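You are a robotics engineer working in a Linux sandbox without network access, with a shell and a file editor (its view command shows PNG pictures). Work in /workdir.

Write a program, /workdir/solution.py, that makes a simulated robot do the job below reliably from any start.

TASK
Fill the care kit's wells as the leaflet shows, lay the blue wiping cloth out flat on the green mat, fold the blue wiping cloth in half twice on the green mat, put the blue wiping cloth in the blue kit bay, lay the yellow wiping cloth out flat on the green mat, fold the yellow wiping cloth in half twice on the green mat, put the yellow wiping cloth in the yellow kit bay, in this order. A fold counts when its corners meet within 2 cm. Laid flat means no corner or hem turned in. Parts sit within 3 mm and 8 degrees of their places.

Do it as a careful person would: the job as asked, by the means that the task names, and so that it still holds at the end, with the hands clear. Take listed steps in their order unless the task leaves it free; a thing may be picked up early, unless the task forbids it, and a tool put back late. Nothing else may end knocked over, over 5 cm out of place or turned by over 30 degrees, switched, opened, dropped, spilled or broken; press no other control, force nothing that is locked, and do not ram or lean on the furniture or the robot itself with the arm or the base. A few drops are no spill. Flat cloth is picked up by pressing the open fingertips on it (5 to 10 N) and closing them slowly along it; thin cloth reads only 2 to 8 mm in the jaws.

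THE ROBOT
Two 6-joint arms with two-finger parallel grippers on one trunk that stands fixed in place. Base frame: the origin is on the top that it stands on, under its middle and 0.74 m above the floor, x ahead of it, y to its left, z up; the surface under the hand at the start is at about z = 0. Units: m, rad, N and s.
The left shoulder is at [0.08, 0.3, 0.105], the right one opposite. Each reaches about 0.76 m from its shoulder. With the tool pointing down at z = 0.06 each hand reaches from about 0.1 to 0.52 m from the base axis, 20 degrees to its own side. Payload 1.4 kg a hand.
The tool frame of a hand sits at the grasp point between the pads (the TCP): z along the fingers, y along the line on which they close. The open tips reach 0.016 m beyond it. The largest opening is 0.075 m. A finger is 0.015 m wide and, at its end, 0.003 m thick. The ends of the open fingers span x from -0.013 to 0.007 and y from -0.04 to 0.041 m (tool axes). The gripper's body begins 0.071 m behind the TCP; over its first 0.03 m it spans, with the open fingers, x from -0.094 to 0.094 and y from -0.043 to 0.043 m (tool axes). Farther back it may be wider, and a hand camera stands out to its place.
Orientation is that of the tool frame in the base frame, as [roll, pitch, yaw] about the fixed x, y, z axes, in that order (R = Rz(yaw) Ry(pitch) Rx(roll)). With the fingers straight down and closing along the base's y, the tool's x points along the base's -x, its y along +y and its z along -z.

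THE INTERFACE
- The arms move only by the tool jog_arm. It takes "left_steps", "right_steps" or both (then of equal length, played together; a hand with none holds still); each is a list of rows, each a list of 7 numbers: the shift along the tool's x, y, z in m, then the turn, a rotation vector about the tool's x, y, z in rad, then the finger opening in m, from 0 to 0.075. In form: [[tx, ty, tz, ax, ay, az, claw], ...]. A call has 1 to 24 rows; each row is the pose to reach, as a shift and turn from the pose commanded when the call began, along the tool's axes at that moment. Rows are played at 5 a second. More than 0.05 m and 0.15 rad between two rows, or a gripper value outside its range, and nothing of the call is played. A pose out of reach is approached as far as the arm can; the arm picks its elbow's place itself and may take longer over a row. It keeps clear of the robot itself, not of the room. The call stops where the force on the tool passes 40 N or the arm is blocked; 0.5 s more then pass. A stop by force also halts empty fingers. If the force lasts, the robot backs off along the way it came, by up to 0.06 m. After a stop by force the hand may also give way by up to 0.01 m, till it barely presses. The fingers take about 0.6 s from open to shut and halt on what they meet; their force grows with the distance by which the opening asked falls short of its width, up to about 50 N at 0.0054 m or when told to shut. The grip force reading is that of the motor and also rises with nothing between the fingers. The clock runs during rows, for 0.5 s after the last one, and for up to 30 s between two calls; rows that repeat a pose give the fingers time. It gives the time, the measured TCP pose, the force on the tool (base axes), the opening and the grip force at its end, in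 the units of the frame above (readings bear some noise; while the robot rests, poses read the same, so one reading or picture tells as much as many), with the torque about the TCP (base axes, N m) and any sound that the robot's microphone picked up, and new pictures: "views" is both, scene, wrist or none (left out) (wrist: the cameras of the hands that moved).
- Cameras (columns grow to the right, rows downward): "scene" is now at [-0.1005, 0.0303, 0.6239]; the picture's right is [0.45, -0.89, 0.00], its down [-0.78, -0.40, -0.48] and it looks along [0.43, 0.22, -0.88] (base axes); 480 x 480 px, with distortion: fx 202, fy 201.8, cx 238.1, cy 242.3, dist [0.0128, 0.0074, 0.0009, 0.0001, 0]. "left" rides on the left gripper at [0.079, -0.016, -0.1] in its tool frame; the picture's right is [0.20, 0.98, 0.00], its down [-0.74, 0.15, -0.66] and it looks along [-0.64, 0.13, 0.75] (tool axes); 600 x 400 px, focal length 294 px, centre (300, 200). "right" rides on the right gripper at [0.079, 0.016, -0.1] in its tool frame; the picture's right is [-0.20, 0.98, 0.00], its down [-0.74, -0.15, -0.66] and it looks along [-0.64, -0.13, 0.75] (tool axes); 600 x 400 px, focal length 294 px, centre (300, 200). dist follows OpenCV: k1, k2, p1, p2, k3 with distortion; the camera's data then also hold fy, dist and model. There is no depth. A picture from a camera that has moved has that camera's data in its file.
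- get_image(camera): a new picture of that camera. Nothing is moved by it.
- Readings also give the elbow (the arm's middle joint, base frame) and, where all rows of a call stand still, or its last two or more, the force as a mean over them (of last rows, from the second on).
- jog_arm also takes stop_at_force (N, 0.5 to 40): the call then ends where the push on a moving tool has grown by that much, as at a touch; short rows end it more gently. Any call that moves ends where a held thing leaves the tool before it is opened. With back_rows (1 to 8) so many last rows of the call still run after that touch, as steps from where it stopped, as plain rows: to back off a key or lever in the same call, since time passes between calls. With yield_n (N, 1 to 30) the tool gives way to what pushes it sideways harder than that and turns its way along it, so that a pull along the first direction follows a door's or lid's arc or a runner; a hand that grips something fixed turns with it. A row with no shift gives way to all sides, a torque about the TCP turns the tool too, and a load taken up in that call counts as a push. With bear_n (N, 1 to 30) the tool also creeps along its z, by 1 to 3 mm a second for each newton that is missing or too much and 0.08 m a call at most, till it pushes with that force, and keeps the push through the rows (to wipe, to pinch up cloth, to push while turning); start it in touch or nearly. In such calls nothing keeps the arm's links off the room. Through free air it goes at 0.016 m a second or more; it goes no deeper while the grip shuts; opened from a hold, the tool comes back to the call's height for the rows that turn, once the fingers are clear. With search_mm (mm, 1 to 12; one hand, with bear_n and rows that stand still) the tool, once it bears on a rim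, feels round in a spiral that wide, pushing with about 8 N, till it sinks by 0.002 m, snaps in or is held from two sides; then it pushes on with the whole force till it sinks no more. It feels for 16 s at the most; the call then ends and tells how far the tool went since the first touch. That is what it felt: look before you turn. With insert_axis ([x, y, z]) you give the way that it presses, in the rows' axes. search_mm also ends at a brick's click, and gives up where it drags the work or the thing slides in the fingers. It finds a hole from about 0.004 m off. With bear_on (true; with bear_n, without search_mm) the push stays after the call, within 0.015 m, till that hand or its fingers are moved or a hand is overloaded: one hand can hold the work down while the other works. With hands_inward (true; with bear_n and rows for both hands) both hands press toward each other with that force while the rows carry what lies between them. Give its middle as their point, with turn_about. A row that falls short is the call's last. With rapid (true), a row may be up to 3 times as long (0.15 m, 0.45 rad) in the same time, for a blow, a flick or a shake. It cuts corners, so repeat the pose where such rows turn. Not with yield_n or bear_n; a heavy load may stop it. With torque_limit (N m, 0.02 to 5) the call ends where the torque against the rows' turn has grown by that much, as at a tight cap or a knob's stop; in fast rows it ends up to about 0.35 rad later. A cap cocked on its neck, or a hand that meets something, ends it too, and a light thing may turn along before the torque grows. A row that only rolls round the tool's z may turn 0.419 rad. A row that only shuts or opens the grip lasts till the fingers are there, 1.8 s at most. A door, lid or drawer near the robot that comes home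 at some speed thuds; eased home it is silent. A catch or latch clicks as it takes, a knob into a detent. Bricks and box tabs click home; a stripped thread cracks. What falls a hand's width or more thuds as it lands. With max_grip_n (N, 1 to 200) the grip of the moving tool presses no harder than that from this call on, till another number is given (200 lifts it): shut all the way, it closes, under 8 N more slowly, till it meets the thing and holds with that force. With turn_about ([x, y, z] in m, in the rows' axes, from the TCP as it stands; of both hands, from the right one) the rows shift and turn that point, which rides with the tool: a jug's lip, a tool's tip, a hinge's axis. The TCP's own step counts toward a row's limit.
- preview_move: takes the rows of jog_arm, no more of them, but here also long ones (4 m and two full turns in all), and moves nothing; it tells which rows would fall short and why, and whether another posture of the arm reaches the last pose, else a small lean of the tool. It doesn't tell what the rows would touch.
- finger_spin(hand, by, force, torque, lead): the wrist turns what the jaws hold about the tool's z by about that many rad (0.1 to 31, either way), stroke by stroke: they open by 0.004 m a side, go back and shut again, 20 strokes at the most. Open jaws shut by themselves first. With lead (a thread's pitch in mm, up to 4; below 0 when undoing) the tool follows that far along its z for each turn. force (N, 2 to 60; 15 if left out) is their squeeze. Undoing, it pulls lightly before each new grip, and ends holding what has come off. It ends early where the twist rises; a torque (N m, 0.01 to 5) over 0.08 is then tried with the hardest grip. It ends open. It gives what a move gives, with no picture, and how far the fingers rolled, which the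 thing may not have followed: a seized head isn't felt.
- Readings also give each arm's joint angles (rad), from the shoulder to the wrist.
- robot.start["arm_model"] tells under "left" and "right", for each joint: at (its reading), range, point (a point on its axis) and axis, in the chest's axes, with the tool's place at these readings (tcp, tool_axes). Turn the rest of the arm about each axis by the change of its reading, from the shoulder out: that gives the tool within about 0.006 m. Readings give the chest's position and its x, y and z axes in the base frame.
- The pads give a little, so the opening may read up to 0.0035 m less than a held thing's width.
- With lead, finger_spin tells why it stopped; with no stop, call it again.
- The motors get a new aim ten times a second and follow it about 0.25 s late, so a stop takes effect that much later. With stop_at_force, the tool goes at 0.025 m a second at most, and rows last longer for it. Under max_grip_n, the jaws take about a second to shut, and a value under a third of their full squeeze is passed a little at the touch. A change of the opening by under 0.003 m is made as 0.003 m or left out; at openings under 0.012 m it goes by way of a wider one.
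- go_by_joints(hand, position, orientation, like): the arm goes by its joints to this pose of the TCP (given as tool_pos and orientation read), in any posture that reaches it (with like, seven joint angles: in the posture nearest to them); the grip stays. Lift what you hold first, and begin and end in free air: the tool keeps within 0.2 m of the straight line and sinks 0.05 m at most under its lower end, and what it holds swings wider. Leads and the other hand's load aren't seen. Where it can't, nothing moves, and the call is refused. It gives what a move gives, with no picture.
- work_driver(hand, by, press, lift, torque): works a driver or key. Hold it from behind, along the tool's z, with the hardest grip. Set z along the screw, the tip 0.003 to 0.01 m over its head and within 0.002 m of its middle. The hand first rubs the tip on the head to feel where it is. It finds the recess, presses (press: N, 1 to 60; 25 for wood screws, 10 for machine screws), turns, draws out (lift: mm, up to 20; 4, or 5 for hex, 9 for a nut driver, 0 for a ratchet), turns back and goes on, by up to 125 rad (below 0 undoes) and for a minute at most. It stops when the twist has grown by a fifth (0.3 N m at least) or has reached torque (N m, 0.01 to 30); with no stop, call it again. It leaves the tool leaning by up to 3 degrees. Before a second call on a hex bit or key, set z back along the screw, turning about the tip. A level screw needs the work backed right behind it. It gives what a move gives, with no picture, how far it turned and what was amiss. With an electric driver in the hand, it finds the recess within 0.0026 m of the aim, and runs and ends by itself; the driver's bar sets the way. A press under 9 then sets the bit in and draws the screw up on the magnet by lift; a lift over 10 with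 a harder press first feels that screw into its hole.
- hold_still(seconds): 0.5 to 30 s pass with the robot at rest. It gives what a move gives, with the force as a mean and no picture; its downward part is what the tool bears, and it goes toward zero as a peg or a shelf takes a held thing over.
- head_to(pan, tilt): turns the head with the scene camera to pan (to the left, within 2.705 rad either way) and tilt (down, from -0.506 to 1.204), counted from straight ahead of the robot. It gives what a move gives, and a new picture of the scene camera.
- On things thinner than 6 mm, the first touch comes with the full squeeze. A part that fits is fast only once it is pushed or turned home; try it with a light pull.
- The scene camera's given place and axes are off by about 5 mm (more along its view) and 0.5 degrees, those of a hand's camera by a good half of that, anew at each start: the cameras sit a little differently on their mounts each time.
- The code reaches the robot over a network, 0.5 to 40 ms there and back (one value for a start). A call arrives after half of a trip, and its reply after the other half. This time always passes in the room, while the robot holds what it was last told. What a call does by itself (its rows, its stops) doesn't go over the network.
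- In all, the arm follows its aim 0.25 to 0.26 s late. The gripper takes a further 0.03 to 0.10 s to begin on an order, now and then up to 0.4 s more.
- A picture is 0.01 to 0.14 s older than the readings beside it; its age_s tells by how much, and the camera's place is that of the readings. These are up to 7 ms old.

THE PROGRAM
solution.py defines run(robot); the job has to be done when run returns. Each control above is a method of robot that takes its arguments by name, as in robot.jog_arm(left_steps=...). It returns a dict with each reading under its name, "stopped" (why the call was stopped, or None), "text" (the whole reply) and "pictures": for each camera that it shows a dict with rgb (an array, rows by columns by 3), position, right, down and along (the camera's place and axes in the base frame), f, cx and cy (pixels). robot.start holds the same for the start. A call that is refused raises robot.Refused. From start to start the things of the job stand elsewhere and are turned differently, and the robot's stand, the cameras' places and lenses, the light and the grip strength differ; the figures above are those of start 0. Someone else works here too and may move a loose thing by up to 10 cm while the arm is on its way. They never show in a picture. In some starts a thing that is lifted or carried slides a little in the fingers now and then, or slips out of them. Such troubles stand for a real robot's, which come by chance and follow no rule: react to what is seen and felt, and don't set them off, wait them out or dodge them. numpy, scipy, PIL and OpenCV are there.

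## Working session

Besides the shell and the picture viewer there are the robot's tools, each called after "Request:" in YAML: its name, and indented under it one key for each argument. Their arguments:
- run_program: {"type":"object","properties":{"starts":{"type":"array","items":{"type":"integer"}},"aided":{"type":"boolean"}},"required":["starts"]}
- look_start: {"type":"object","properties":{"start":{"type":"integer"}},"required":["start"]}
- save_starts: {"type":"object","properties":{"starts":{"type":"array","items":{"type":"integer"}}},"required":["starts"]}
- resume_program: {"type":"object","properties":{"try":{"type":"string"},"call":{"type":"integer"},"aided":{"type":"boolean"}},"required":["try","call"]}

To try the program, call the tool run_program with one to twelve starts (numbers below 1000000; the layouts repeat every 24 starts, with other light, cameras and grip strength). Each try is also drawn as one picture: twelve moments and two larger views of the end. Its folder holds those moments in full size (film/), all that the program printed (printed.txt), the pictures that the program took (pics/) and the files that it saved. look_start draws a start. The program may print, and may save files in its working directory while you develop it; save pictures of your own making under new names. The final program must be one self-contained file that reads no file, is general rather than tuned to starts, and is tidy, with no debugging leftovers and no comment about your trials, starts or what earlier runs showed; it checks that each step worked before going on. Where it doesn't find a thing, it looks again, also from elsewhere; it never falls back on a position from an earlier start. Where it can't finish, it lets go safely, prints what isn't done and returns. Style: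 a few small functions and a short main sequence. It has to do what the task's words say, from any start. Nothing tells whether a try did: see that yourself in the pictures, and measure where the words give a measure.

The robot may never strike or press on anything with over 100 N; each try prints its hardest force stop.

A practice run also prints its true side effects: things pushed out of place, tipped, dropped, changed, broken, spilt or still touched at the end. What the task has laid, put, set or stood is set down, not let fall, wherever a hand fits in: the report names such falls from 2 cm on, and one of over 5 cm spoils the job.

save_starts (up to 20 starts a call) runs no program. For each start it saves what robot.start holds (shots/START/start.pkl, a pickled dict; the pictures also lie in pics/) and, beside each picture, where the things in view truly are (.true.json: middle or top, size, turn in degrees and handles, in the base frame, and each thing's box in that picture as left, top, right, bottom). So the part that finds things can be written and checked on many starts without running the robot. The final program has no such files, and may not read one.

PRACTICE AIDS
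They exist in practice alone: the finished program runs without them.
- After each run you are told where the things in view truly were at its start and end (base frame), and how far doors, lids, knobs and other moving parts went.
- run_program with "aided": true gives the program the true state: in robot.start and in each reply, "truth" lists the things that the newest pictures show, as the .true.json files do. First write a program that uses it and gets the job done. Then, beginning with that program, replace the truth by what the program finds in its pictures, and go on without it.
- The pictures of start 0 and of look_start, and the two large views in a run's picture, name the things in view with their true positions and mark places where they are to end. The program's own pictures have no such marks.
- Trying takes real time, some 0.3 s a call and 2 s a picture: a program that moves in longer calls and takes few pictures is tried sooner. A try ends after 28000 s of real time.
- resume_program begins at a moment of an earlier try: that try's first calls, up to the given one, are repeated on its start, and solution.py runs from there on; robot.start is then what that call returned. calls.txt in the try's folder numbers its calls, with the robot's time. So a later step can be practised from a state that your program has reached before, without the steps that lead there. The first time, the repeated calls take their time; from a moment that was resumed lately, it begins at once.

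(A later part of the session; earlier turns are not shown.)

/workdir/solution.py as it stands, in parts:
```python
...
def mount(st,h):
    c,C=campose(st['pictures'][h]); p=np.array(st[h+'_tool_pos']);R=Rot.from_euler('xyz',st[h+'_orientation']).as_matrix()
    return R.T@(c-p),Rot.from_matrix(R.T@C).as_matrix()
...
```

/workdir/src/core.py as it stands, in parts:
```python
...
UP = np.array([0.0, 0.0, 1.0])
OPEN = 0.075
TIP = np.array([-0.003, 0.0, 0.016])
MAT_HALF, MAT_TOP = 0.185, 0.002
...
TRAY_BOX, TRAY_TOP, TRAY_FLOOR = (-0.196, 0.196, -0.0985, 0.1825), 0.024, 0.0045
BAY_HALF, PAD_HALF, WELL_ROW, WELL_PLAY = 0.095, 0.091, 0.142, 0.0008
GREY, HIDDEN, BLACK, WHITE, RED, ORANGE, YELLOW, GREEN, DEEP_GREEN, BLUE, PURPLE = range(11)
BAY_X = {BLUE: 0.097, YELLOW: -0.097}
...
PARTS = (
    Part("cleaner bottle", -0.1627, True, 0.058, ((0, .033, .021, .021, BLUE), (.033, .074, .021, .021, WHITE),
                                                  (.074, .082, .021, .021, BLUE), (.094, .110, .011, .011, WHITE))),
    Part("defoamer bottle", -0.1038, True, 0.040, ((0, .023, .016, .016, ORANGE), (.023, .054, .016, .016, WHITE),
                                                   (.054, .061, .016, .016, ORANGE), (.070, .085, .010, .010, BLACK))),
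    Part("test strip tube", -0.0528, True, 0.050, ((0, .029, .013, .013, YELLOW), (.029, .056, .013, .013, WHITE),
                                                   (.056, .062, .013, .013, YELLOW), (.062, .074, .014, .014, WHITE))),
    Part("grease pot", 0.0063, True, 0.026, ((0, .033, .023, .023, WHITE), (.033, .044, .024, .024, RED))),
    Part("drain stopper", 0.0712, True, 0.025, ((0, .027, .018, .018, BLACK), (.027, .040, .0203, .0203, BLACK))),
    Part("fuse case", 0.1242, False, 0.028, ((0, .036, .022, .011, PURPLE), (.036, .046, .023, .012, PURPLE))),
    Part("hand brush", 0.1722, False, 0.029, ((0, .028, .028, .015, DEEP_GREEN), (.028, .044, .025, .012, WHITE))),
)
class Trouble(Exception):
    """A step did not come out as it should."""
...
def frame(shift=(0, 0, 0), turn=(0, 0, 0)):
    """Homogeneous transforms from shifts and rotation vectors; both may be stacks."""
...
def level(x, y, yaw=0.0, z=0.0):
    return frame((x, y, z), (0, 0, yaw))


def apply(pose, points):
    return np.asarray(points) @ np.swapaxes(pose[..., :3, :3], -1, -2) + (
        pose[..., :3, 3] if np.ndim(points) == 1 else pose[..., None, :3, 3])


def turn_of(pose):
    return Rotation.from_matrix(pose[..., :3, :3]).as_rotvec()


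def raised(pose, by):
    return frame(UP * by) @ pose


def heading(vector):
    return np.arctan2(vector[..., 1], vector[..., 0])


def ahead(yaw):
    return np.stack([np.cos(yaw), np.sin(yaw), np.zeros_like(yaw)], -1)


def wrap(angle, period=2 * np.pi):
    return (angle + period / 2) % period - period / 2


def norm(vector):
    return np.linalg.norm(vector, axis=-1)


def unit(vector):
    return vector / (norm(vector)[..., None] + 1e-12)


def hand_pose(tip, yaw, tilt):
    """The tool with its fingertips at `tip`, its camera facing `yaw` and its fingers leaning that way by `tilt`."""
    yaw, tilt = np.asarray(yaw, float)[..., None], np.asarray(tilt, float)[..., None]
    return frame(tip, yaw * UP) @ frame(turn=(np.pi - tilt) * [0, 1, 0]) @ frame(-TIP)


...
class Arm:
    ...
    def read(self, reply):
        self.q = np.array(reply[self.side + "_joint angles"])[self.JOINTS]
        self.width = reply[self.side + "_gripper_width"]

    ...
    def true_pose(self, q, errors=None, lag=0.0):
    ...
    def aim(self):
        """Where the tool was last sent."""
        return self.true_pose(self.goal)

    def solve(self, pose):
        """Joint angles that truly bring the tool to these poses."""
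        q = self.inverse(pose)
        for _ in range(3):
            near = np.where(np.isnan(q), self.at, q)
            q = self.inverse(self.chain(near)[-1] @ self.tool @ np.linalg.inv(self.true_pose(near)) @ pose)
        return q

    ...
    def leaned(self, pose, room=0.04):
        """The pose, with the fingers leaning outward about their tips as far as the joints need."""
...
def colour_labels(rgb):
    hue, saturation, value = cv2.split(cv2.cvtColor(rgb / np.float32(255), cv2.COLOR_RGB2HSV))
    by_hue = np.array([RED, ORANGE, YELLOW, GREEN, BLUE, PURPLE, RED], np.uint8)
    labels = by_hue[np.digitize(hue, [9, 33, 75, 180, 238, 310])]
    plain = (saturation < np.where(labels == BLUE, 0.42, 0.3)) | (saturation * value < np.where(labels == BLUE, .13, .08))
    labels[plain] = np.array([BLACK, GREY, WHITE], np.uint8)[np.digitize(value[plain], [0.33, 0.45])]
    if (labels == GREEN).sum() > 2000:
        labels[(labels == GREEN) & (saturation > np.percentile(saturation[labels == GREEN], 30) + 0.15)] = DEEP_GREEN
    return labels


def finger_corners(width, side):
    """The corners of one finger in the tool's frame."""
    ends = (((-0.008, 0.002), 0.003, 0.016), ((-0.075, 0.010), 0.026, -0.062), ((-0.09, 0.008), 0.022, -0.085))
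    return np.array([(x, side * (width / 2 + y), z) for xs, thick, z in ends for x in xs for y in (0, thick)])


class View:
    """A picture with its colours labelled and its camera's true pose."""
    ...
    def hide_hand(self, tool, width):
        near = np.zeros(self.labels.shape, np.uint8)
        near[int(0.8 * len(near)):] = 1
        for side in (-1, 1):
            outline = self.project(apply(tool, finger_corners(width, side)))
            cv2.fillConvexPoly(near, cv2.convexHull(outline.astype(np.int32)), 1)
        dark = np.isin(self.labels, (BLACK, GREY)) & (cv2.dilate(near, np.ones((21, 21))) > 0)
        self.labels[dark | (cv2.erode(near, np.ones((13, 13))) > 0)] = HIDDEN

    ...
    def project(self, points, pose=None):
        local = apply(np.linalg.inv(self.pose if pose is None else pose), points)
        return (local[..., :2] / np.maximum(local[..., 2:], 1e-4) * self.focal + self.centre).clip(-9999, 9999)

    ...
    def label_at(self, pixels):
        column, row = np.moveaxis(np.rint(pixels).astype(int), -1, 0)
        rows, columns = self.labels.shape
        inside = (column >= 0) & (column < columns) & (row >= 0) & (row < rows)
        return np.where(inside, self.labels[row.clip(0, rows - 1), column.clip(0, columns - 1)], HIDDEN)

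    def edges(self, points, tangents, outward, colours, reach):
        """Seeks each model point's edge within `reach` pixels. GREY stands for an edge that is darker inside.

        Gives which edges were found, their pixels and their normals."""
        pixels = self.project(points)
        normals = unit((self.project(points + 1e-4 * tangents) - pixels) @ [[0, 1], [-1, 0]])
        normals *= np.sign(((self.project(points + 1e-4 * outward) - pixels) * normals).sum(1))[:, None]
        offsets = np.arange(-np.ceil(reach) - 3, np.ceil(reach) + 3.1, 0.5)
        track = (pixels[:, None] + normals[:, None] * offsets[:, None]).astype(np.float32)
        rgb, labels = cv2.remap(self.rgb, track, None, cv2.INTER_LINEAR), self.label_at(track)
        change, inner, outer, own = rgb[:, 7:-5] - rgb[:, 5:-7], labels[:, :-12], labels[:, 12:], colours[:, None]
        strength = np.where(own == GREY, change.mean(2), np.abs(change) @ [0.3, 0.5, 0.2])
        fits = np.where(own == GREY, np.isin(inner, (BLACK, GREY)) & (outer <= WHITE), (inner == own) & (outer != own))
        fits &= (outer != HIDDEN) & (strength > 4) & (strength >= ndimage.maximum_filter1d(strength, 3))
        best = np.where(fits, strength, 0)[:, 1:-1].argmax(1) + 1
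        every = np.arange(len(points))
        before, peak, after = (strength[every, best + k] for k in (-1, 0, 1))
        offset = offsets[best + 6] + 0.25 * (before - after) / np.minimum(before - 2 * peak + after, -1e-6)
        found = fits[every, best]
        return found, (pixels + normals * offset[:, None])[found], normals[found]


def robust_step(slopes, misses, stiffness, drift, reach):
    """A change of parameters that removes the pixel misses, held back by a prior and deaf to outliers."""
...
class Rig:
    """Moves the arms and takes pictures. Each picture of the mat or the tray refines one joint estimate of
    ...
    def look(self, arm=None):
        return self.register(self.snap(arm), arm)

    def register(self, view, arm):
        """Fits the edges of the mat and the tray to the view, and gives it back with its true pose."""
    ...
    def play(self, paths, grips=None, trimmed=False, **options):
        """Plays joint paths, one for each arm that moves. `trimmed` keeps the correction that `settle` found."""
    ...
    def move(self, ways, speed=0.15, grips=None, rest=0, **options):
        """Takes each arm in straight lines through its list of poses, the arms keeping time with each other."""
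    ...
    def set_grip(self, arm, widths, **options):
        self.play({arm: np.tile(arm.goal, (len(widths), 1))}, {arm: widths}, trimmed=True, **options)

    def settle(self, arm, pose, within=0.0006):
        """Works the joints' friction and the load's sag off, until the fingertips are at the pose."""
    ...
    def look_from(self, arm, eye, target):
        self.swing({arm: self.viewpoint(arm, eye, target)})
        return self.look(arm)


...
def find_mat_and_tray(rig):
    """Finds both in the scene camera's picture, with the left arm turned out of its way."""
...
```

View /workdir/tmp/a.png

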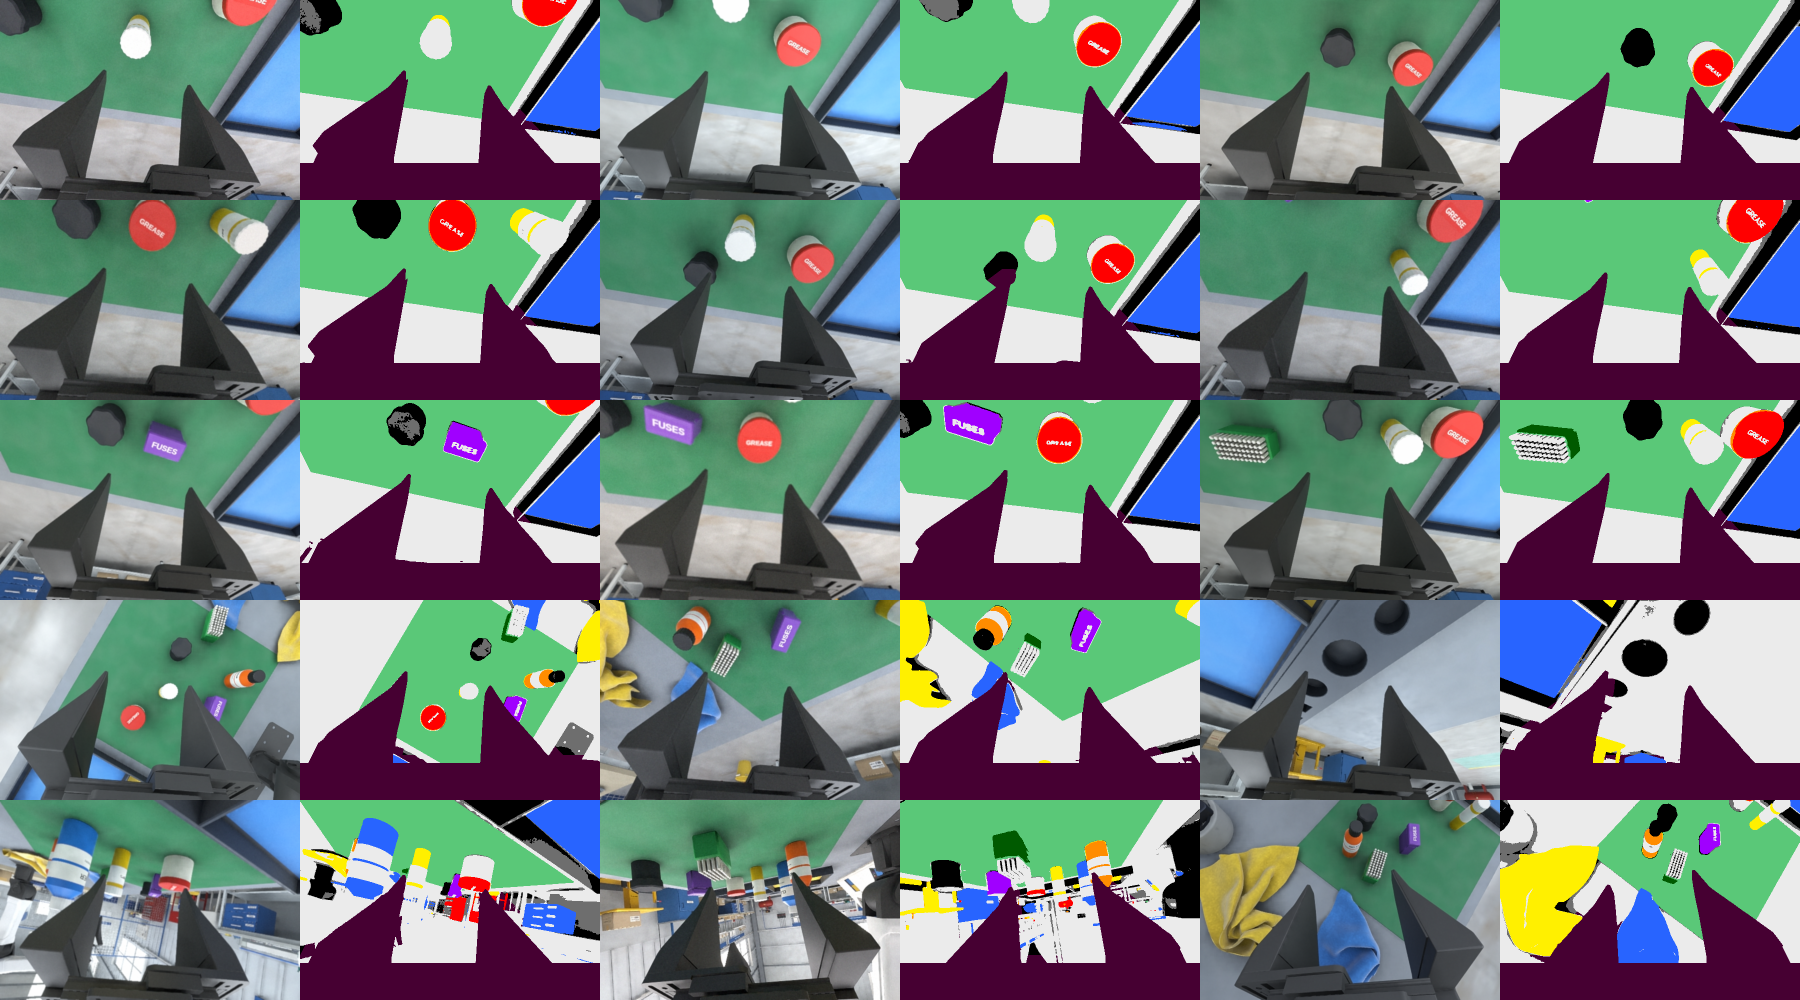

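```bash
cd /workdir; df -h . | tail -1; python3 - <<'EOF'
s=open('src/core.py').read()
s=s.replace("GREY, HIDDEN, BLACK, WHITE,","HIDDEN, SHADE, BLACK, WHITE,")
s=s.replace("np.array([BLACK, GREY, WHITE], np.uint8)[np.digitize(value[plain], [0.33, 0.45])]","np.where(value[plain] < 0.43, BLACK, WHITE)")
s=s.replace("np.isin(self.labels, (BLACK, GREY)) &","(self.labels == BLACK) &")
s=s.replace("np.isin(inner, (BLACK, GREY)) & (outer <= WHITE)","np.maximum(inner, outer) <= WHITE").replace("fits &= (outer != HIDDEN) & (strength > 4) & (strength >= ndimage.maximum_filter1d(strength, 3))","fits &= (np.minimum(inner, outer) != HIDDEN) & (strength >= ndimage.maximum_filter1d(strength, 3).clip(4))")
s=s.replace("GREY","SHADE")
s=s.replace("True, 0.026,","True, 0.022,").replace("True, 0.025,","True, 0.022,").replace("False, 0.028,","False, 0.024,").replace("False, 0.029,","False, 0.019,")
open('src/core.py','w').write(s)
EOF
cat > src/parts.py <<'EOF'


# ---------------------------------------------------------------- seeing the parts

STANDING_SPREAD = np.array([0.01, 0.01, 0.0003, 0.002, 0.002, 0.2])
HELD_SPREAD = np.array([0.003, 0.0007, 0.003, 0.01, 0.06, 0.02])


def band_sides(part, band, count):
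    """A band as a prism: its corners at height zero, and the outward direction of the side after each."""
    if part.round:
        angles = np.arange(count) * 2 * np.pi / count
        return ahead(angles) * band[2], ahead(angles + np.pi / count)
    corners = np.array([(1, -1, 0), (1, 1, 0), (-1, 1, 0), (-1, -1, 0)]) * [*band[2:4], 0]
    points = np.linspace(corners, np.roll(corners, -1, 0), count // 4, endpoint=False, axis=1)
    return points.reshape(-1, 3), np.repeat(ahead(np.arange(4) * np.pi / 2), count // 4, 0)


def likeness(view, part, poses):
    """How well the picture's colours match the part at each of these poses; 1 at best."""
    eyes = apply(np.linalg.inv(poses), view.eye)[:, None]
    matched, total, spill = 0, 0, 0
    for band in part.bands:
        ring, outward = band_sides(part, band, 12)
        ring = (ring + np.roll(ring, -1, 0)) / 2
        points = np.vstack([ring + UP * z for z in np.linspace(*band[:2], 7)[1::2]])
        normals = np.tile(outward, (3, 1)) * (band[1] - band[0]) * (band[2] + band[3]) / 3
        for end, sign in ((part.bands[0], -1), (part.bands[-1], 1)):
            if band is end:
                points = np.vstack([points, 0.8 * ring + UP * band[sign > 0]])
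                normals = np.vstack([normals, np.tile(sign * UP * band[2] * band[3], (12, 1))])
        labels = view.label_at(view.project(apply(poses, points)))
        weights = (unit(eyes - points) * normals).sum(-1).clip(0) * (0.5 if band[4] == WHITE else 1)
        matched += (weights * np.where(labels == HIDDEN, 0.4, labels == band[4])).sum(1)
        total += weights.sum(1)
        if band[4] != WHITE:
            sideways = unit(np.cross(eyes, UP))
            beside = sideways * ((sideways * ring).sum(-1).max(1)[:, None, None] + 0.007) * [[1], [-1]]
            labels = view.label_at(view.project(apply(poses, beside + UP * np.mean(band[:2]))))
            spill = np.maximum(spill, (labels == band[4]).all(1))
    return matched / total - 0.3 * spill


def part_edges(part, eye):
    """The part's outline and colour borders as seen from `eye`: points, tangents, outward directions, colours."""
    edges = []
    for index, band in enumerate(part.bands):
        corners, outward = band_sides(part, band, 48 if part.round else 24)
        middles, along = (corners + np.roll(corners, -1, 0)) / 2, np.cross(UP, outward)
        facing = ((eye - middles) * outward).sum(1) > 0
        found = [(point + UP * band[0], way, -UP) for point, way in zip(middles[facing], along[facing])]
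        if band is part.bands[-1]:
            found += [(point + UP * band[1], way, UP) for point, way in zip(middles[~facing], along[~facing])]
        found += [(corner + UP * z, UP, unit(corner)) for corner in corners[facing != np.roll(facing, 1)]
                  for z in np.arange(band[0] + 0.002, band[1] - 0.001, 0.0025)]
        points, tangents, directions = np.swapaxes(found, 0, 1)
        seen = np.ones(len(points), bool)
        for above in part.bands[index + 1:]:
            for z in np.linspace(*above[:2], 3):
                cut = (points + (eye - points) * (z - points[:, 2:]) / (eye[2] - points[:, 2:]))[:, :2] / above[2:4]
                seen &= (norm(cut) if part.round else np.abs(cut).max(1)) > 0.99
        edges.append((points[seen], tangents[seen], directions[seen], np.full(seen.sum(), band[4])))
    return [np.concatenate(values) for values in zip(*edges)]


def fit_part(view, part, pose, pivot, spread):
    """Fits the part's edges, letting it shift and turn in the frame `pivot` by about `spread`."""
    twist, inside = np.zeros(6), np.linalg.inv(pivot) @ pose
    for reach in (8, 5, 3, 2):
        twists = twist + 1e-6 * np.eye(7, 6, -1)
        poses = pivot @ frame(twists[:, :3], twists[:, 3:]) @ inside
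        points, tangents, outward, colours = part_edges(part, apply(np.linalg.inv(poses[0]), view.eye))
        turn = poses[0, :3, :3].T
        found, pixels, normals = view.edges(apply(poses[0], points), tangents @ turn, outward @ turn, colours, reach)
        misses = ((view.project(apply(poses, points[found])) - pixels) * normals).sum(-1)
        twist += robust_step((misses[1:] - misses[0]).T / 1e-6, misses[0], np.diag(spread ** -2.0), twist, reach)[0]
    return pivot @ frame(twist[:3], twist[3:]) @ inside


def floor_height(rig, points):
    """The height of the table, the mat or the tray under these points."""
    on_mat = np.abs(apply(np.linalg.inv(rig.mat), points)[..., :2]).max(-1) < MAT_HALF
    x, y, _ = np.moveaxis(apply(np.linalg.inv(rig.tray), points), -1, 0)
    on_tray = (x > TRAY_BOX[0]) & (x < TRAY_BOX[1]) & (y > TRAY_BOX[2]) & (y < TRAY_BOX[3])
    in_bay = (np.abs(np.abs(x) - BAY_X[BLUE]) < BAY_HALF) & (np.abs(y) < BAY_HALF)
    return np.select([in_bay, on_tray, on_mat], [TRAY_FLOOR, TRAY_TOP, MAT_TOP], 0.0)


def spot_standing(rig, view, part):
    """The pose at which the part stands in this view, or None."""
    feet = np.stack(np.meshgrid(np.arange(0.11, 0.56, 0.004), np.arange(-0.1, 0.85, 0.004), [0.0]), -1).reshape(-1, 3)
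    feet[:, 2] = floor_height(rig, feet)
    key = next(band for band in part.bands if band[4] != WHITE)
    front = feet + UP * np.mean(key[:2]) + key[3] * unit((view.eye - feet) * [1, 1, 0])
    feet = feet[(view.label_at(view.project(front)) == key[4]) & (feet[:, 2] < TRAY_TOP)]
    if not len(feet):
        return None
    turns = np.radians([0] if part.round else np.arange(0, 180, 12))[:, None, None] * UP
    poses = frame(feet, turns).reshape(-1, 4, 4)
    pose = poses[likeness(view, part, poses).argmax()]
    pose = fit_part(view, part, pose, pose, STANDING_SPREAD)
    return pose if likeness(view, part, pose[None])[0] > 0.62 else None


def update_places(rig, view, places):
    """Enters into `places` where its parts stand in this view, and tells which ones were seen."""
    seen = {part: pose for part in places if (pose := spot_standing(rig, view, part)) is not None}
    places.update(seen)
    return set(seen)


def survey(rig, places, wanted):
    """Looks over the mat, from one side after the other, until the wanted parts have been seen."""
    wanted = set(wanted)
    for eye, target in (((0, .16), (0, .02)), ((-.03, -.1), (-.03, .02)), ((.08, 0), (-.05, 0)), ((-.05, -.1), (0, -.17)),
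                        ((0, .25), (0, .3))):
        view = rig.look_from(rig.left, apply(rig.mat, (*eye, 0.36)), apply(rig.mat, (*target, 0)))
        wanted -= update_places(rig, view, places)
        if not wanted:
            break
    return wanted


# ---------------------------------------------------------------- filling the wells

def hand_points(width):
    """Points on the fingers, the gripper's plate and the camera, in the tool's frame."""
    fingers = []
    for side in (-1, 1):
        tip, root, _ = finger_corners(width, side).reshape(3, 2, 2, 3)
        fingers.append(np.linspace(*np.linspace(tip, root, 9, axis=1), 6).reshape(-1, 3))
    plate = list(itertools.product(np.linspace(-0.094, 0.01, 7), np.linspace(-0.05, 0.05, 7), [-0.071]))
    camera = list(itertools.product((0.064, 0.079, 0.094), np.linspace(-0.032, 0.032, 5), (-0.085, -0.115)))
    return np.vstack([*fingers, plate, camera])


def clearance(poses, points, others):
    """The least distance, for each pose, between these points and the parts in `others`."""
    least = np.full(len(poses), 0.1)
    for part, place in others.items():
        if place is not None:
            local = apply(np.linalg.inv(place) @ poses, points)
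            half, height = np.max(part.bands, 0)[2:4], part.bands[-1][1]
            aside = norm(local[..., :2]) - half[0] if part.round else (np.abs(local[..., :2]) - half).max(-1)
            least = np.minimum(least, np.maximum(aside, np.abs(local[..., 2] - height / 2) - height / 2).min(1))
    return least


def grip_width(part):
    return 2 * max(band[3] for band in part.bands)


def well_pose(rig, part):
    return rig.tray @ level(part.well_x, WELL_ROW, np.pi / 2, TRAY_FLOOR)


def rate_holds(rig, part, place, yaws, tilt, gap, others):
    """The best hand pose on the part at `place` among these yaws, with its merit (below zero: not usable)."""
    arm, tip = rig.left, apply(place, UP * part.grip_z)
    poses = hand_pose(tip, yaws, tilt)
    room = np.minimum(arm.room(poses), arm.room(raised(poses, 0.035)))
    free = clearance(poses, hand_points(min(grip_width(part) + gap, OPEN)), others)
    off_base = norm((apply(poses, arm.mount[:3, 3]) - arm.base)[:, :2])
    twist = np.abs(wrap(yaws - heading(tip - arm.base)))
    merit = np.where((room > 0.03) & (free > 0.001) & (off_base > 0.085),
                     1 + 40 * free.clip(max=0.02) + room.clip(max=0.15) + 3 * off_base.clip(max=0.14) - 0.1 * twist, -9)
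    return poses[merit.argmax()], merit.max()


def plan_carry(rig, part, place, goal, others):
    """The hand's poses to take the part at `place` and to set it at `goal`, or None."""
    plans = []
    for tilt in np.radians(np.arange(0, 50, 4)):
        ends = [rate_holds(rig, part, end, np.radians(np.arange(-130, 140, 10)) if part.round
                           else heading(end[None, :, 0]) + across, tilt, gap, others)
                for across in ([0] if part.round or goal[2, 3] > MAT_TOP else [0, -np.pi / 2, np.pi])
                for end, gap in ((place, 0.022), (goal, 0.006))]
        plans += [(take[1] + put[1] - 0.5 * tilt, take[0], put[0]) for take, put in zip(ends[::2], ends[1::2])]
    merit, take, put = max(plans, key=lambda plan: plan[0])
    return (take, put) if merit > 0 else None


def travel(rig, pose, others, load=np.zeros((0, 3)), grip=None):
    """Lifts the left hand as far as needed to clear the parts, swings it over and lowers it to the pose."""
    arm = rig.left
    points = np.vstack([hand_points(OPEN if grip else arm.width), load])
    for height in np.arange(0.04, 0.26, 0.015):
        ends = [arm.leaned(raised(end, max(0, height - apply(end, TIP)[2])), 0.02) for end in (arm.aim, pose)]
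        way = arm.true_pose(np.linspace(*arm.solve(np.array(ends)), 40))
        if apply(way, points)[..., 2].min() > TRAY_TOP + 0.012 and clearance(way, points, others).min() > 0.012:
            break
    rig.move({arm: [ends[0], *way[4::5], pose]}, grips={arm: grip or arm.grip})


def take_part(rig, part, pose, places, others):
    """Grips the standing part; gives its pose in the tool's frame."""
    arm, place = rig.left, places[part]
    above = raised(pose, part.bands[-1][1] - part.grip_z + 0.012)
    travel(rig, arm.leaned(above, 0.02), {**others, **places}, grip=min(grip_width(part) + 0.022, OPEN))
    if part not in update_places(rig, rig.look(arm), places) or norm((places[part] - place)[:3, 3]) > 0.012:
        raise Trouble("it is no longer where it was seen")
    turn = 0 if part.round else wrap(heading(places[part][:, 0]) - heading(place[:, 0]), np.pi)
    pose = frame(places[part][:3, 3], UP * turn) @ frame(-place[:3, 3]) @ pose
    rig.move({arm: [raised(pose, 0.025), pose]}, speed=0.08)
    rig.settle(arm, pose, 0.0015)
    rig.set_grip(arm, [grip_width(part) + 0.012, grip_width(part) + 0.006, grip_width(part) + 0.002, 0, 0])
    if abs(arm.width - grip_width(part)) > 0.007:
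        raise Trouble(f"the jaws closed to {arm.width} m")
    view = rig.look(arm)
    return np.linalg.inv(tool_in(view, arm)) @ fit_part(view, part, places[part], places[part],
                                                        STANDING_SPREAD * [1, 1, 1.5, 8, 8, 1])


def tool_in(view, arm):
    """The tool's pose as the registered view of its camera gives it."""
    return view.pose @ np.linalg.inv(arm.camera(arm.errors)) @ arm.pose


def spot_held(view, arm, part, hold):
    """The part's pose in the tool's frame, should it have slid since it was at `hold`."""
    tool = tool_in(view, arm)
    slides = np.array([(x, 0, z, 0, pitch, 0) for x in np.linspace(-0.012, 0.012, 9)
                       for z in np.linspace(-0.009, 0.018, 10) for pitch in np.linspace(-0.4, 0.4, 9)])
    poses = tool @ frame(slides[:, :3], slides[:, 3:]) @ hold
    starts = tool @ hold, poses[likeness(view, part, poses).argmax()]
    fits = np.array([fit_part(view, part, start, tool, HELD_SPREAD) for start in starts])
    scores = likeness(view, part, fits) + [0.04, 0]
    return np.linalg.inv(tool) @ fits[scores.argmax()]


def hand_for(part, goal, hold, like):
    """The tool's pose that brings the held part to `goal`, turned as near to the pose `like` as its shape allows."""
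    spin = heading((like @ hold)[:, 0]) - heading(goal[:, 0])
    return goal @ level(0, 0, spin if part.round else spin - wrap(spin, np.pi)) @ np.linalg.inv(hold)


def let_go(rig, part):
    arm = rig.left
    arm.goal = arm.q
    rig.play({arm: arm.q[None]})
    rig.set_grip(arm, [arm.width + 0.008] * 2)
    rig.move({arm: [arm.leaned(raised(arm.aim, by), 0.01) for by in (0.03, part.bands[-1][1] - part.grip_z + 0.018)]},
             speed=0.07)


def insert(rig, part, hold):
    """Lines the held part up over its well and sets it down in it."""
    arm, depth = rig.left, TRAY_TOP - TRAY_FLOOR
    for _ in range(2):
        view = rig.look(arm)
        hold = spot_held(view, arm, part, hold)
        seen = np.linalg.inv(arm.pose) @ tool_in(view, arm) @ hold
        pose = hand_for(part, well_pose(rig, part), seen, arm.pose)
        rig.move({arm: [raised(pose, depth + 0.002)]}, speed=0.04, trimmed=True)
        rig.settle(arm, raised(pose, depth + 0.002))
    rig.move({arm: [raised(pose, depth - 0.008)]}, speed=0.025, trimmed=True)
    if (arm.pose @ seen)[2, 3] > TRAY_TOP - 0.003:
        rig.set_grip(arm, [0, 0], bear_n=6, search_mm=4, insert_axis=(-arm.pose[2, :3]).tolist())
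        arm.command = arm.goal = arm.q
    pose = raised(arm.pose, TRAY_FLOOR - (arm.pose @ seen)[2, 3] - 0.003)
    rig.move({arm: [pose]}, speed=0.03)
    if (arm.pose @ seen)[2, 3] > TRAY_FLOOR + 0.008:
        raise Trouble("it does not go into its well")


def stow_part(rig, part, places, stowed):
    """Brings one part to its well, or first to a handier place on the mat; tells whether it is in the well."""
    others = {**stowed, **{other: place for other, place in places.items() if other is not part}}
    handy = [rig.mat @ level(x, y, 1.1, MAT_TOP) for y in (0.1, 0.03, -0.04) for x in (0.03, 0.1, -0.04)]
    for goal in (well_pose(rig, part), *handy):
        if plan := plan_carry(rig, part, places[part], goal, others):
            break
    else:
        raise Trouble("there is no room to grip it")
    hold = take_part(rig, part, plan[0], places, stowed)
    foot = apply(hold, band_sides(part, part.bands[0], 12)[0])
    pose = hand_for(part, goal, hold, plan[1])
    travel(rig, raised(pose, 0.03), others, foot)
    if goal[2, 3] > MAT_TOP:
        insert(rig, part, hold)
    else:
        rig.move({rig.left: [raised(pose, -0.002)]}, speed=0.04)
        places[part] = goal
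    let_go(rig, part)
    return goal[2, 3] > MAT_TOP


def fill_wells(rig):
    places, stowed = dict.fromkeys(PARTS), {}
    survey(rig, places, PARTS)
    for part in PARTS:
        for attempt in range(4):
            try:
                if stow_part(rig, part, places, stowed):
                    break
            except Trouble as trouble:
                print(f"{part.name}: {trouble}")
                let_go(rig, part)
                rig.move({rig.left: [rig.left.leaned(raised(rig.left.aim, 0.17 - rig.left.aim[2, 3]))]})
                survey(rig, places, [part])
        stowed[part] = well_pose(rig, part)
        del places[part]
EOF
cat > src/main.py <<'EOF'


def run(robot):
    rig = Rig(robot)
    find_mat_and_tray(rig)
    fill_wells(rig)
    rig.move({rig.left: [rig.left.leaned(raised(rig.left.aim, 0.1))]})
    rig.look_from(rig.left, apply(rig.tray, (0, 0.02, 0.33)), apply(rig.tray, (0, WELL_ROW, 0)))
EOF
cat > dev/log.py <<'EOF'


# ======== DEV LOGGING (not part of the final program)
import builtins, os, pickle, time, traceback, functools
np.set_printoptions(suppress=True, linewidth=220, precision=4)
_S = dict(n=0, t=0, truth=None, views=[], t0=time.time(), rig=None, states={}, reply=None)
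def print(*a):
    with open('log.txt', 'a') as f: builtins.print(f"[{_S['n']} {_S['t']:.0f}s]", *a, file=f)
class _Tap:
    def __init__(s, robot): s._r = robot; s.start = robot.start; s.Refused = robot.Refused
    def __getattr__(s, name):
        def call(**k):
            g = _S['rig']
            if g: _S['states'][_S['n']] = (g.state.copy(), g.doubt.astype(np.float64) if name != 'x' else None, [(a.command, a.goal, a.grip) for a in g.arms])
            r = getattr(s._r, name)(**k); _S['n'] += 1; _S['t'] = r.get('time', _S['t'])
            if 'left_tool_pos' in r: _S['reply'] = {a: b for a, b in r.items() if a != 'pictures'}
            if r.get('truth'): _S['truth'] = r['truth']
            known = ('time', 'left', 'right', 'chest', 'head pan')
            extra = [l for l in r.get('text', '').split('\n') if l and not l.startswith(known) and name != 'get_image']
            if r.get('stopped') or extra: print('REPLY', name, r.get('stopped'), extra)
            return r
        return call
def _after(owner, name, post):
    f = getattr(owner, name) if owner else globals()[name]
    @functools.wraps(f)
    def g(*a, **k):
        out = f(*a, **k)
        try: post(out, *a, **k)
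        except Exception: print('LOGERR', traceback.format_exc())
        return out
    if owner: setattr(owner, name, g)
    else: globals()[name] = g
def _snap(v, rig, arm=None):
    name = arm.side if arm else 'scene'
    v.meta = dict(k=len(_S['views']), call=_S['n'], cam=name, truth=_S['truth'], width=arm and arm.width, focal=v.focal, centre=v.centre, mat=rig.mat, tray=rig.tray,
                  pose=arm.camera(arm.errors) if arm else v.pose, tool=arm and arm.pose, tools=[a.pose for a in rig.arms], hidden=np.packbits(v.labels == HIDDEN))
    _S['views'].append(v.meta)
def _reg(v, rig, view, arm): v.meta.update(pose=v.pose, mat=rig.mat, tray=rig.tray, tool=arm and arm.pose)
_after(Rig, 'snap', _snap); _after(Rig, 'register', _reg)
_after(Rig, '__init__', lambda o, rig, robot: _S.update(rig=rig))
def _W(): return level(.335, .25) @ np.linalg.inv(_S['rig'].mat)
def _true(name): return [o for o in _S['truth'] or [] if o['name'] == name]
def _show(T): return f"{(T[:3, 3] * 1000).round(1)} {np.degrees(turn_of(T)).round(1)}"
def restore(rig, run, call):
    """dev: take over the calibration of an earlier try at a call"""
    d = pickle.load(open(f'/workdir/runs/{run}/dev.pkl', 'rb')); st, rig.doubt, arms = d['states'][call]; rig.state[:] = st
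    for a, (c, g, w), m in zip(rig.arms, arms, d['arms']):
        a.__dict__.update({k: m[k] for k in ('at', 'axes', 'points', 'tool', 'wrist', 'mount', 'base')}); a.command, a.goal, a.grip = c, g, w
_run = run
def run(robot):
    try: _run(_Tap(robot))
    except Exception: print(traceback.format_exc()); builtins.print(traceback.format_exc()[-300:])
    g = _S['rig']; _S['states'][_S['n']] = (g.state.copy(), g.doubt, [(a.command, a.goal, a.grip) for a in g.arms])
    last = None
    for n, s in _S['states'].items():
        if last is not None and (s[1] == last).all(): _S['states'][n] = (s[0], last, s[2])
        else: last = s[1]
    pickle.dump(dict(views=_S['views'], states=_S['states'], arms=[a.__dict__ for a in g.arms]), open('dev.pkl', 'wb'))
    print('END real', round(time.time() - _S['t0']), 'cpu', round(time.process_time()), 'pics', len(_S['views']))
EOF
cat > dev/log_parts.py <<'EOF'
def _cmp(part, pose):
    t = _true(part.name); P = _W() @ pose
    if not t: return ''
    return f"vs truth {((apply(P, UP * part.bands[-1][1] / 2) - t[0]['centre']) * 1000).round(1)} tilt {np.degrees(np.arccos(min(1,P[2, 2]))):.1f}/{t[0].get('tilt')}" + ('' if part.round else f" yaw {np.degrees(heading(P[:, 0])):.0f}/{t[0]['yaw']}")
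_after(None, 'survey', lambda o, rig, places, wanted: print('survey missing', [p.name for p in o]))
_after(None, 'plan_carry', lambda o, rig, part, place, goal, others: print('PLAN', part.name, place[:2, 3], o and [(np.degrees(heading(-p[:, 0])).round(), np.degrees(np.arccos(-p[2, 2])).round()) for p in o].__repr__().replace('np.float64','')))
_after(None, 'take_part', lambda o, rig, part, *a: print(' took', rig.left.width, _cmp(part, rig.left.pose @ o)))
_after(None, 'spot_held', lambda o, view, arm, part, hold: (_S.update(hold=o, part=part), print(' held v', view.meta['k'], 'slid', _show(o @ np.linalg.inv(hold)), likeness(view, part, (tool_in(view, arm) @ o)[None]).round(2), _cmp(part, tool_in(view, arm) @ o))))
def _foot(o, rig, **k):
    if _S.get('part'):
        T = rig.left.pose @ _S['hold']; print('    foot', ((T - well_pose(rig, _S['part']))[:3, 3] * 1000).round(1), np.degrees(T[:2, 2]).round(1), _S['reply']['left_ft_force'], rig.left.width)
        if rig.left.grip > 0: _S['part'] = None
_after(Rig, 'jog', _foot)
EOF
cat > dev/build.sh <<'EOF'
#!/bin/bash
# build.sh [main file] : dev build with logging
cd /workdir; cat src/core.py src/parts.py $(ls src/cloth.py 2>/dev/null) ${1:-src/main.py} dev/log.py dev/log_parts.py $(ls dev/log_cloth.py 2>/dev/null) > solution.py; python3 -c "import solution"
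EOF
chmod +x dev/build.sh; dev/build.sh; cat > /tmp/t.py <<'EOF'
import sys,time,pickle,json
exec(open('src/core.py').read()+open('src/parts.py').read())
np.set_printoptions(suppress=True,linewidth=200)
for s in (2,13):
    log=pickle.load(open(f'runs/005_start{s}/log.pkl','rb'))
    class R: start=log[0]
    rig=Rig(R); rig.state[rig.MAT]=.34,.245,.01; rig.state[rig.TRAY]=.32,.565,-.02
    T={o['name']:o for r in log for o in r['truth']}
    for r in log[:8]:
        t=time.time()
        if 'hand' in r: a=rig.left; a.read(r); a.command=r['qcmd'][a.JOINTS]; v=rig.register(View(r['pictures'][a.side],a),a)
        else: v=rig.register(View(r['pictures']['scene']),None)
        W=level(.335,.25)@np.linalg.inv(rig.mat); out=[]
        for p in PARTS:
            q=spot_standing(rig,v,p)
            out.append('   -    ' if q is None else f"{norm((W@q)[:2,3]-T[p.name]['centre'][:2])*1000:.1f}/{likeness(v,p,q[None])[0]:.2f}"+('' if p.round else f"/{np.degrees(heading((W@q)[:,0]))-T[p.name]['yaw']:.0f}"))
        print(*out,round(time.time()-t,1))
for i in range(24):
    T={o['name']:o for c in('scene','left') for o in json.load(open(f'shots/{i}/pics/000_{c}.true.json'))['things']}
    pl={p:level(*T[p.name]['centre'][:2],np.radians(T[p.name]['yaw']),.002) for p in PARTS if p.name in T}; out=[]
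    for p in list(pl):
        me=pl.pop(p); o=plan_carry(rig,p,me,well_pose(rig,p),pl); pl[p]=well_pose(rig,p)
        out.append('NONE' if not o else '%d/%d/t%d'%(*[np.degrees(heading(-q[:,0])) for q in o],np.degrees(np.arccos(-o[0][2,2]))+.5))
    print(i,*out)
EOF
python3 /tmp/t.py
```

```text
/dev/vda        252G  1.6G   80G   2% /
485.1/0.84    -     342.7/0.81 1.3/0.77 279.3/0.94 1.0/0.65/17 4.0/0.89/-6 0.3
0.5/0.81 0.8/0.96 0.5/0.87 0.2/0.93 0.9/0.99    -     2.0/0.95/-0 0.2
325.7/0.63 0.4/1.00 0.7/0.89 0.3/0.98 1.0/0.99 2.2/0.81/0 1.6/1.00/-0 0.1
465.8/0.70    -     1.9/0.95 2.2/0.70 1.1/1.00    -     2.4/0.93/4 0.1
326.3/0.74    -     0.6/0.94 1.1/0.99 1.6/1.00    -        -     0.1
339.8/0.72    -     345.3/0.73 0.8/0.98 522.8/0.65    -        -     0.2
0.3/0.86 0.7/0.89 0.7/0.92 1.0/0.97 0.4/0.99 1.6/0.81/4    -     0.2
0.8/0.78    -     323.3/0.70 0.7/0.71 285.4/0.63    -        -     0.2
490.0/0.84 0.5/0.75 441.6/0.88 2.7/0.88 351.5/0.94 0.6/0.75/-5 2.0/0.76/-3 0.3
0.4/0.78 1.3/0.98 484.0/0.66 0.6/0.98    -     1.0/0.94/-2 16.4/0.62/-93 0.2
377.5/0.63 1.3/0.99 0.5/0.85 0.9/0.97 0.3/0.88 0.7/1.00/-2 1.4/1.00/-0 0.2
501.8/0.76 0.6/0.99 495.7/0.66    -        -     1.1/0.95/6    -     0.2
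300.9/0.76    -     0.6/0.87 1.3/0.98    -     0.6/0.89/5    -     0.2
62.0/0.72    -     0.6/0.96 1.2/0.99 445.7/0.72    -        -     0.2
1.4/1.00 0.4/0.87 0.5/0.92 1.9/1.00 0.4/0.99 2.6/0.91/-6    -     0.2
0.3/0.78    -     284.2/0.72 0.5/0.99    -        -        -     0.2
0 0/70/t8 29/0/t12 9/20/t8 -50/19/t16 56/89/t32 NONE
1 59/80/t8 -100/-19/t0 0/0/t8 20/20/t8 -29/19/t16 NONE NONE
2 80/80/t8 -40/-19/t0 -9/0/t8 9/20/t8 19/19/t16 NONE NONE
3 9/70/t8 0/0/t12 9/20/t8 0/19/t16 NONE NONE
4 59/80/t8 0/-19/t0 -9/0/t8 20/20/t8 -50/19/t16 NONE NONE
5 0/70/t8 20/0/t8 20/20/t8 -70/19/t16 87/89/t28 NONE
6 50/80/t8 -9/-19/t0 29/0/t8 20/20/t8 0/19/t16 89/89/t28 55/89/t48
7 50/80/t8 9/-19/t0 20/0/t8 -50/20/t8 -19/19/t16 NONE NONE
8 9/80/t8 19/-19/t0 0/0/t8 9/20/t8 -19/19/t16 NONE NONE
9 59/80/t8 9/-19/t0 0/0/t8 9/20/t8 -10/19/t16 95/89/t28 NONE
10 59/80/t8 -19/-19/t0 20/0/t8 29/20/t8 50/19/t16 80/89/t28 NONE
11 70/80/t8 -50/-19/t0 0/0/t8 9/20/t8 -10/19/t16 NONE NONE
12 40/80/t8 -89/-19/t0 9/0/t8 9/20/t8 -19/19/t16 66/89/t28 NONE
13 -9/70/t8 10/0/t12 20/20/t8 19/19/t16 NONE NONE
14 0/80/t8 0/-19/t0 9/0/t8 20/20/t8 -29/19/t16 84/89/t32 NONE
15 -50/80/t8 0/-19/t0 59/0/t8 20/20/t8 -80/19/t16 87/89/t32 NONE
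16 50/80/t8 -80/-19/t0 0/0/t8 -9/20/t8 -59/19/t16 81/89/t28 NONE
17 50/80/t8 -9/-19/t0 40/0/t8 0/20/t8 -10/19/t16 NONE NONE
18 50/80/t8 -50/-19/t0 9/0/t8 9/20/t8 -10/19/t16 NONE NONE
19 70/80/t8 -29/-19/t0 -50/0/t8 20/20/t8 0/19/t16 64/89/t32 NONE
20 -70/70/t8 10/0/t12 29/20/t8 -10/19/t16 94/89/t28 NONE
21 0/70/t4 29/0/t8 20/20/t8 -10/19/t16 57/89/t32 NONE
22 50/80/t8 0/-19/t0 20/0/t8 0/20/t8 -19/19/t16 NONE NONE
23 70/80/t8 -109/-19/t0 0/0/t8 20/20/t8 -10/19/t16 NONE NONE
```

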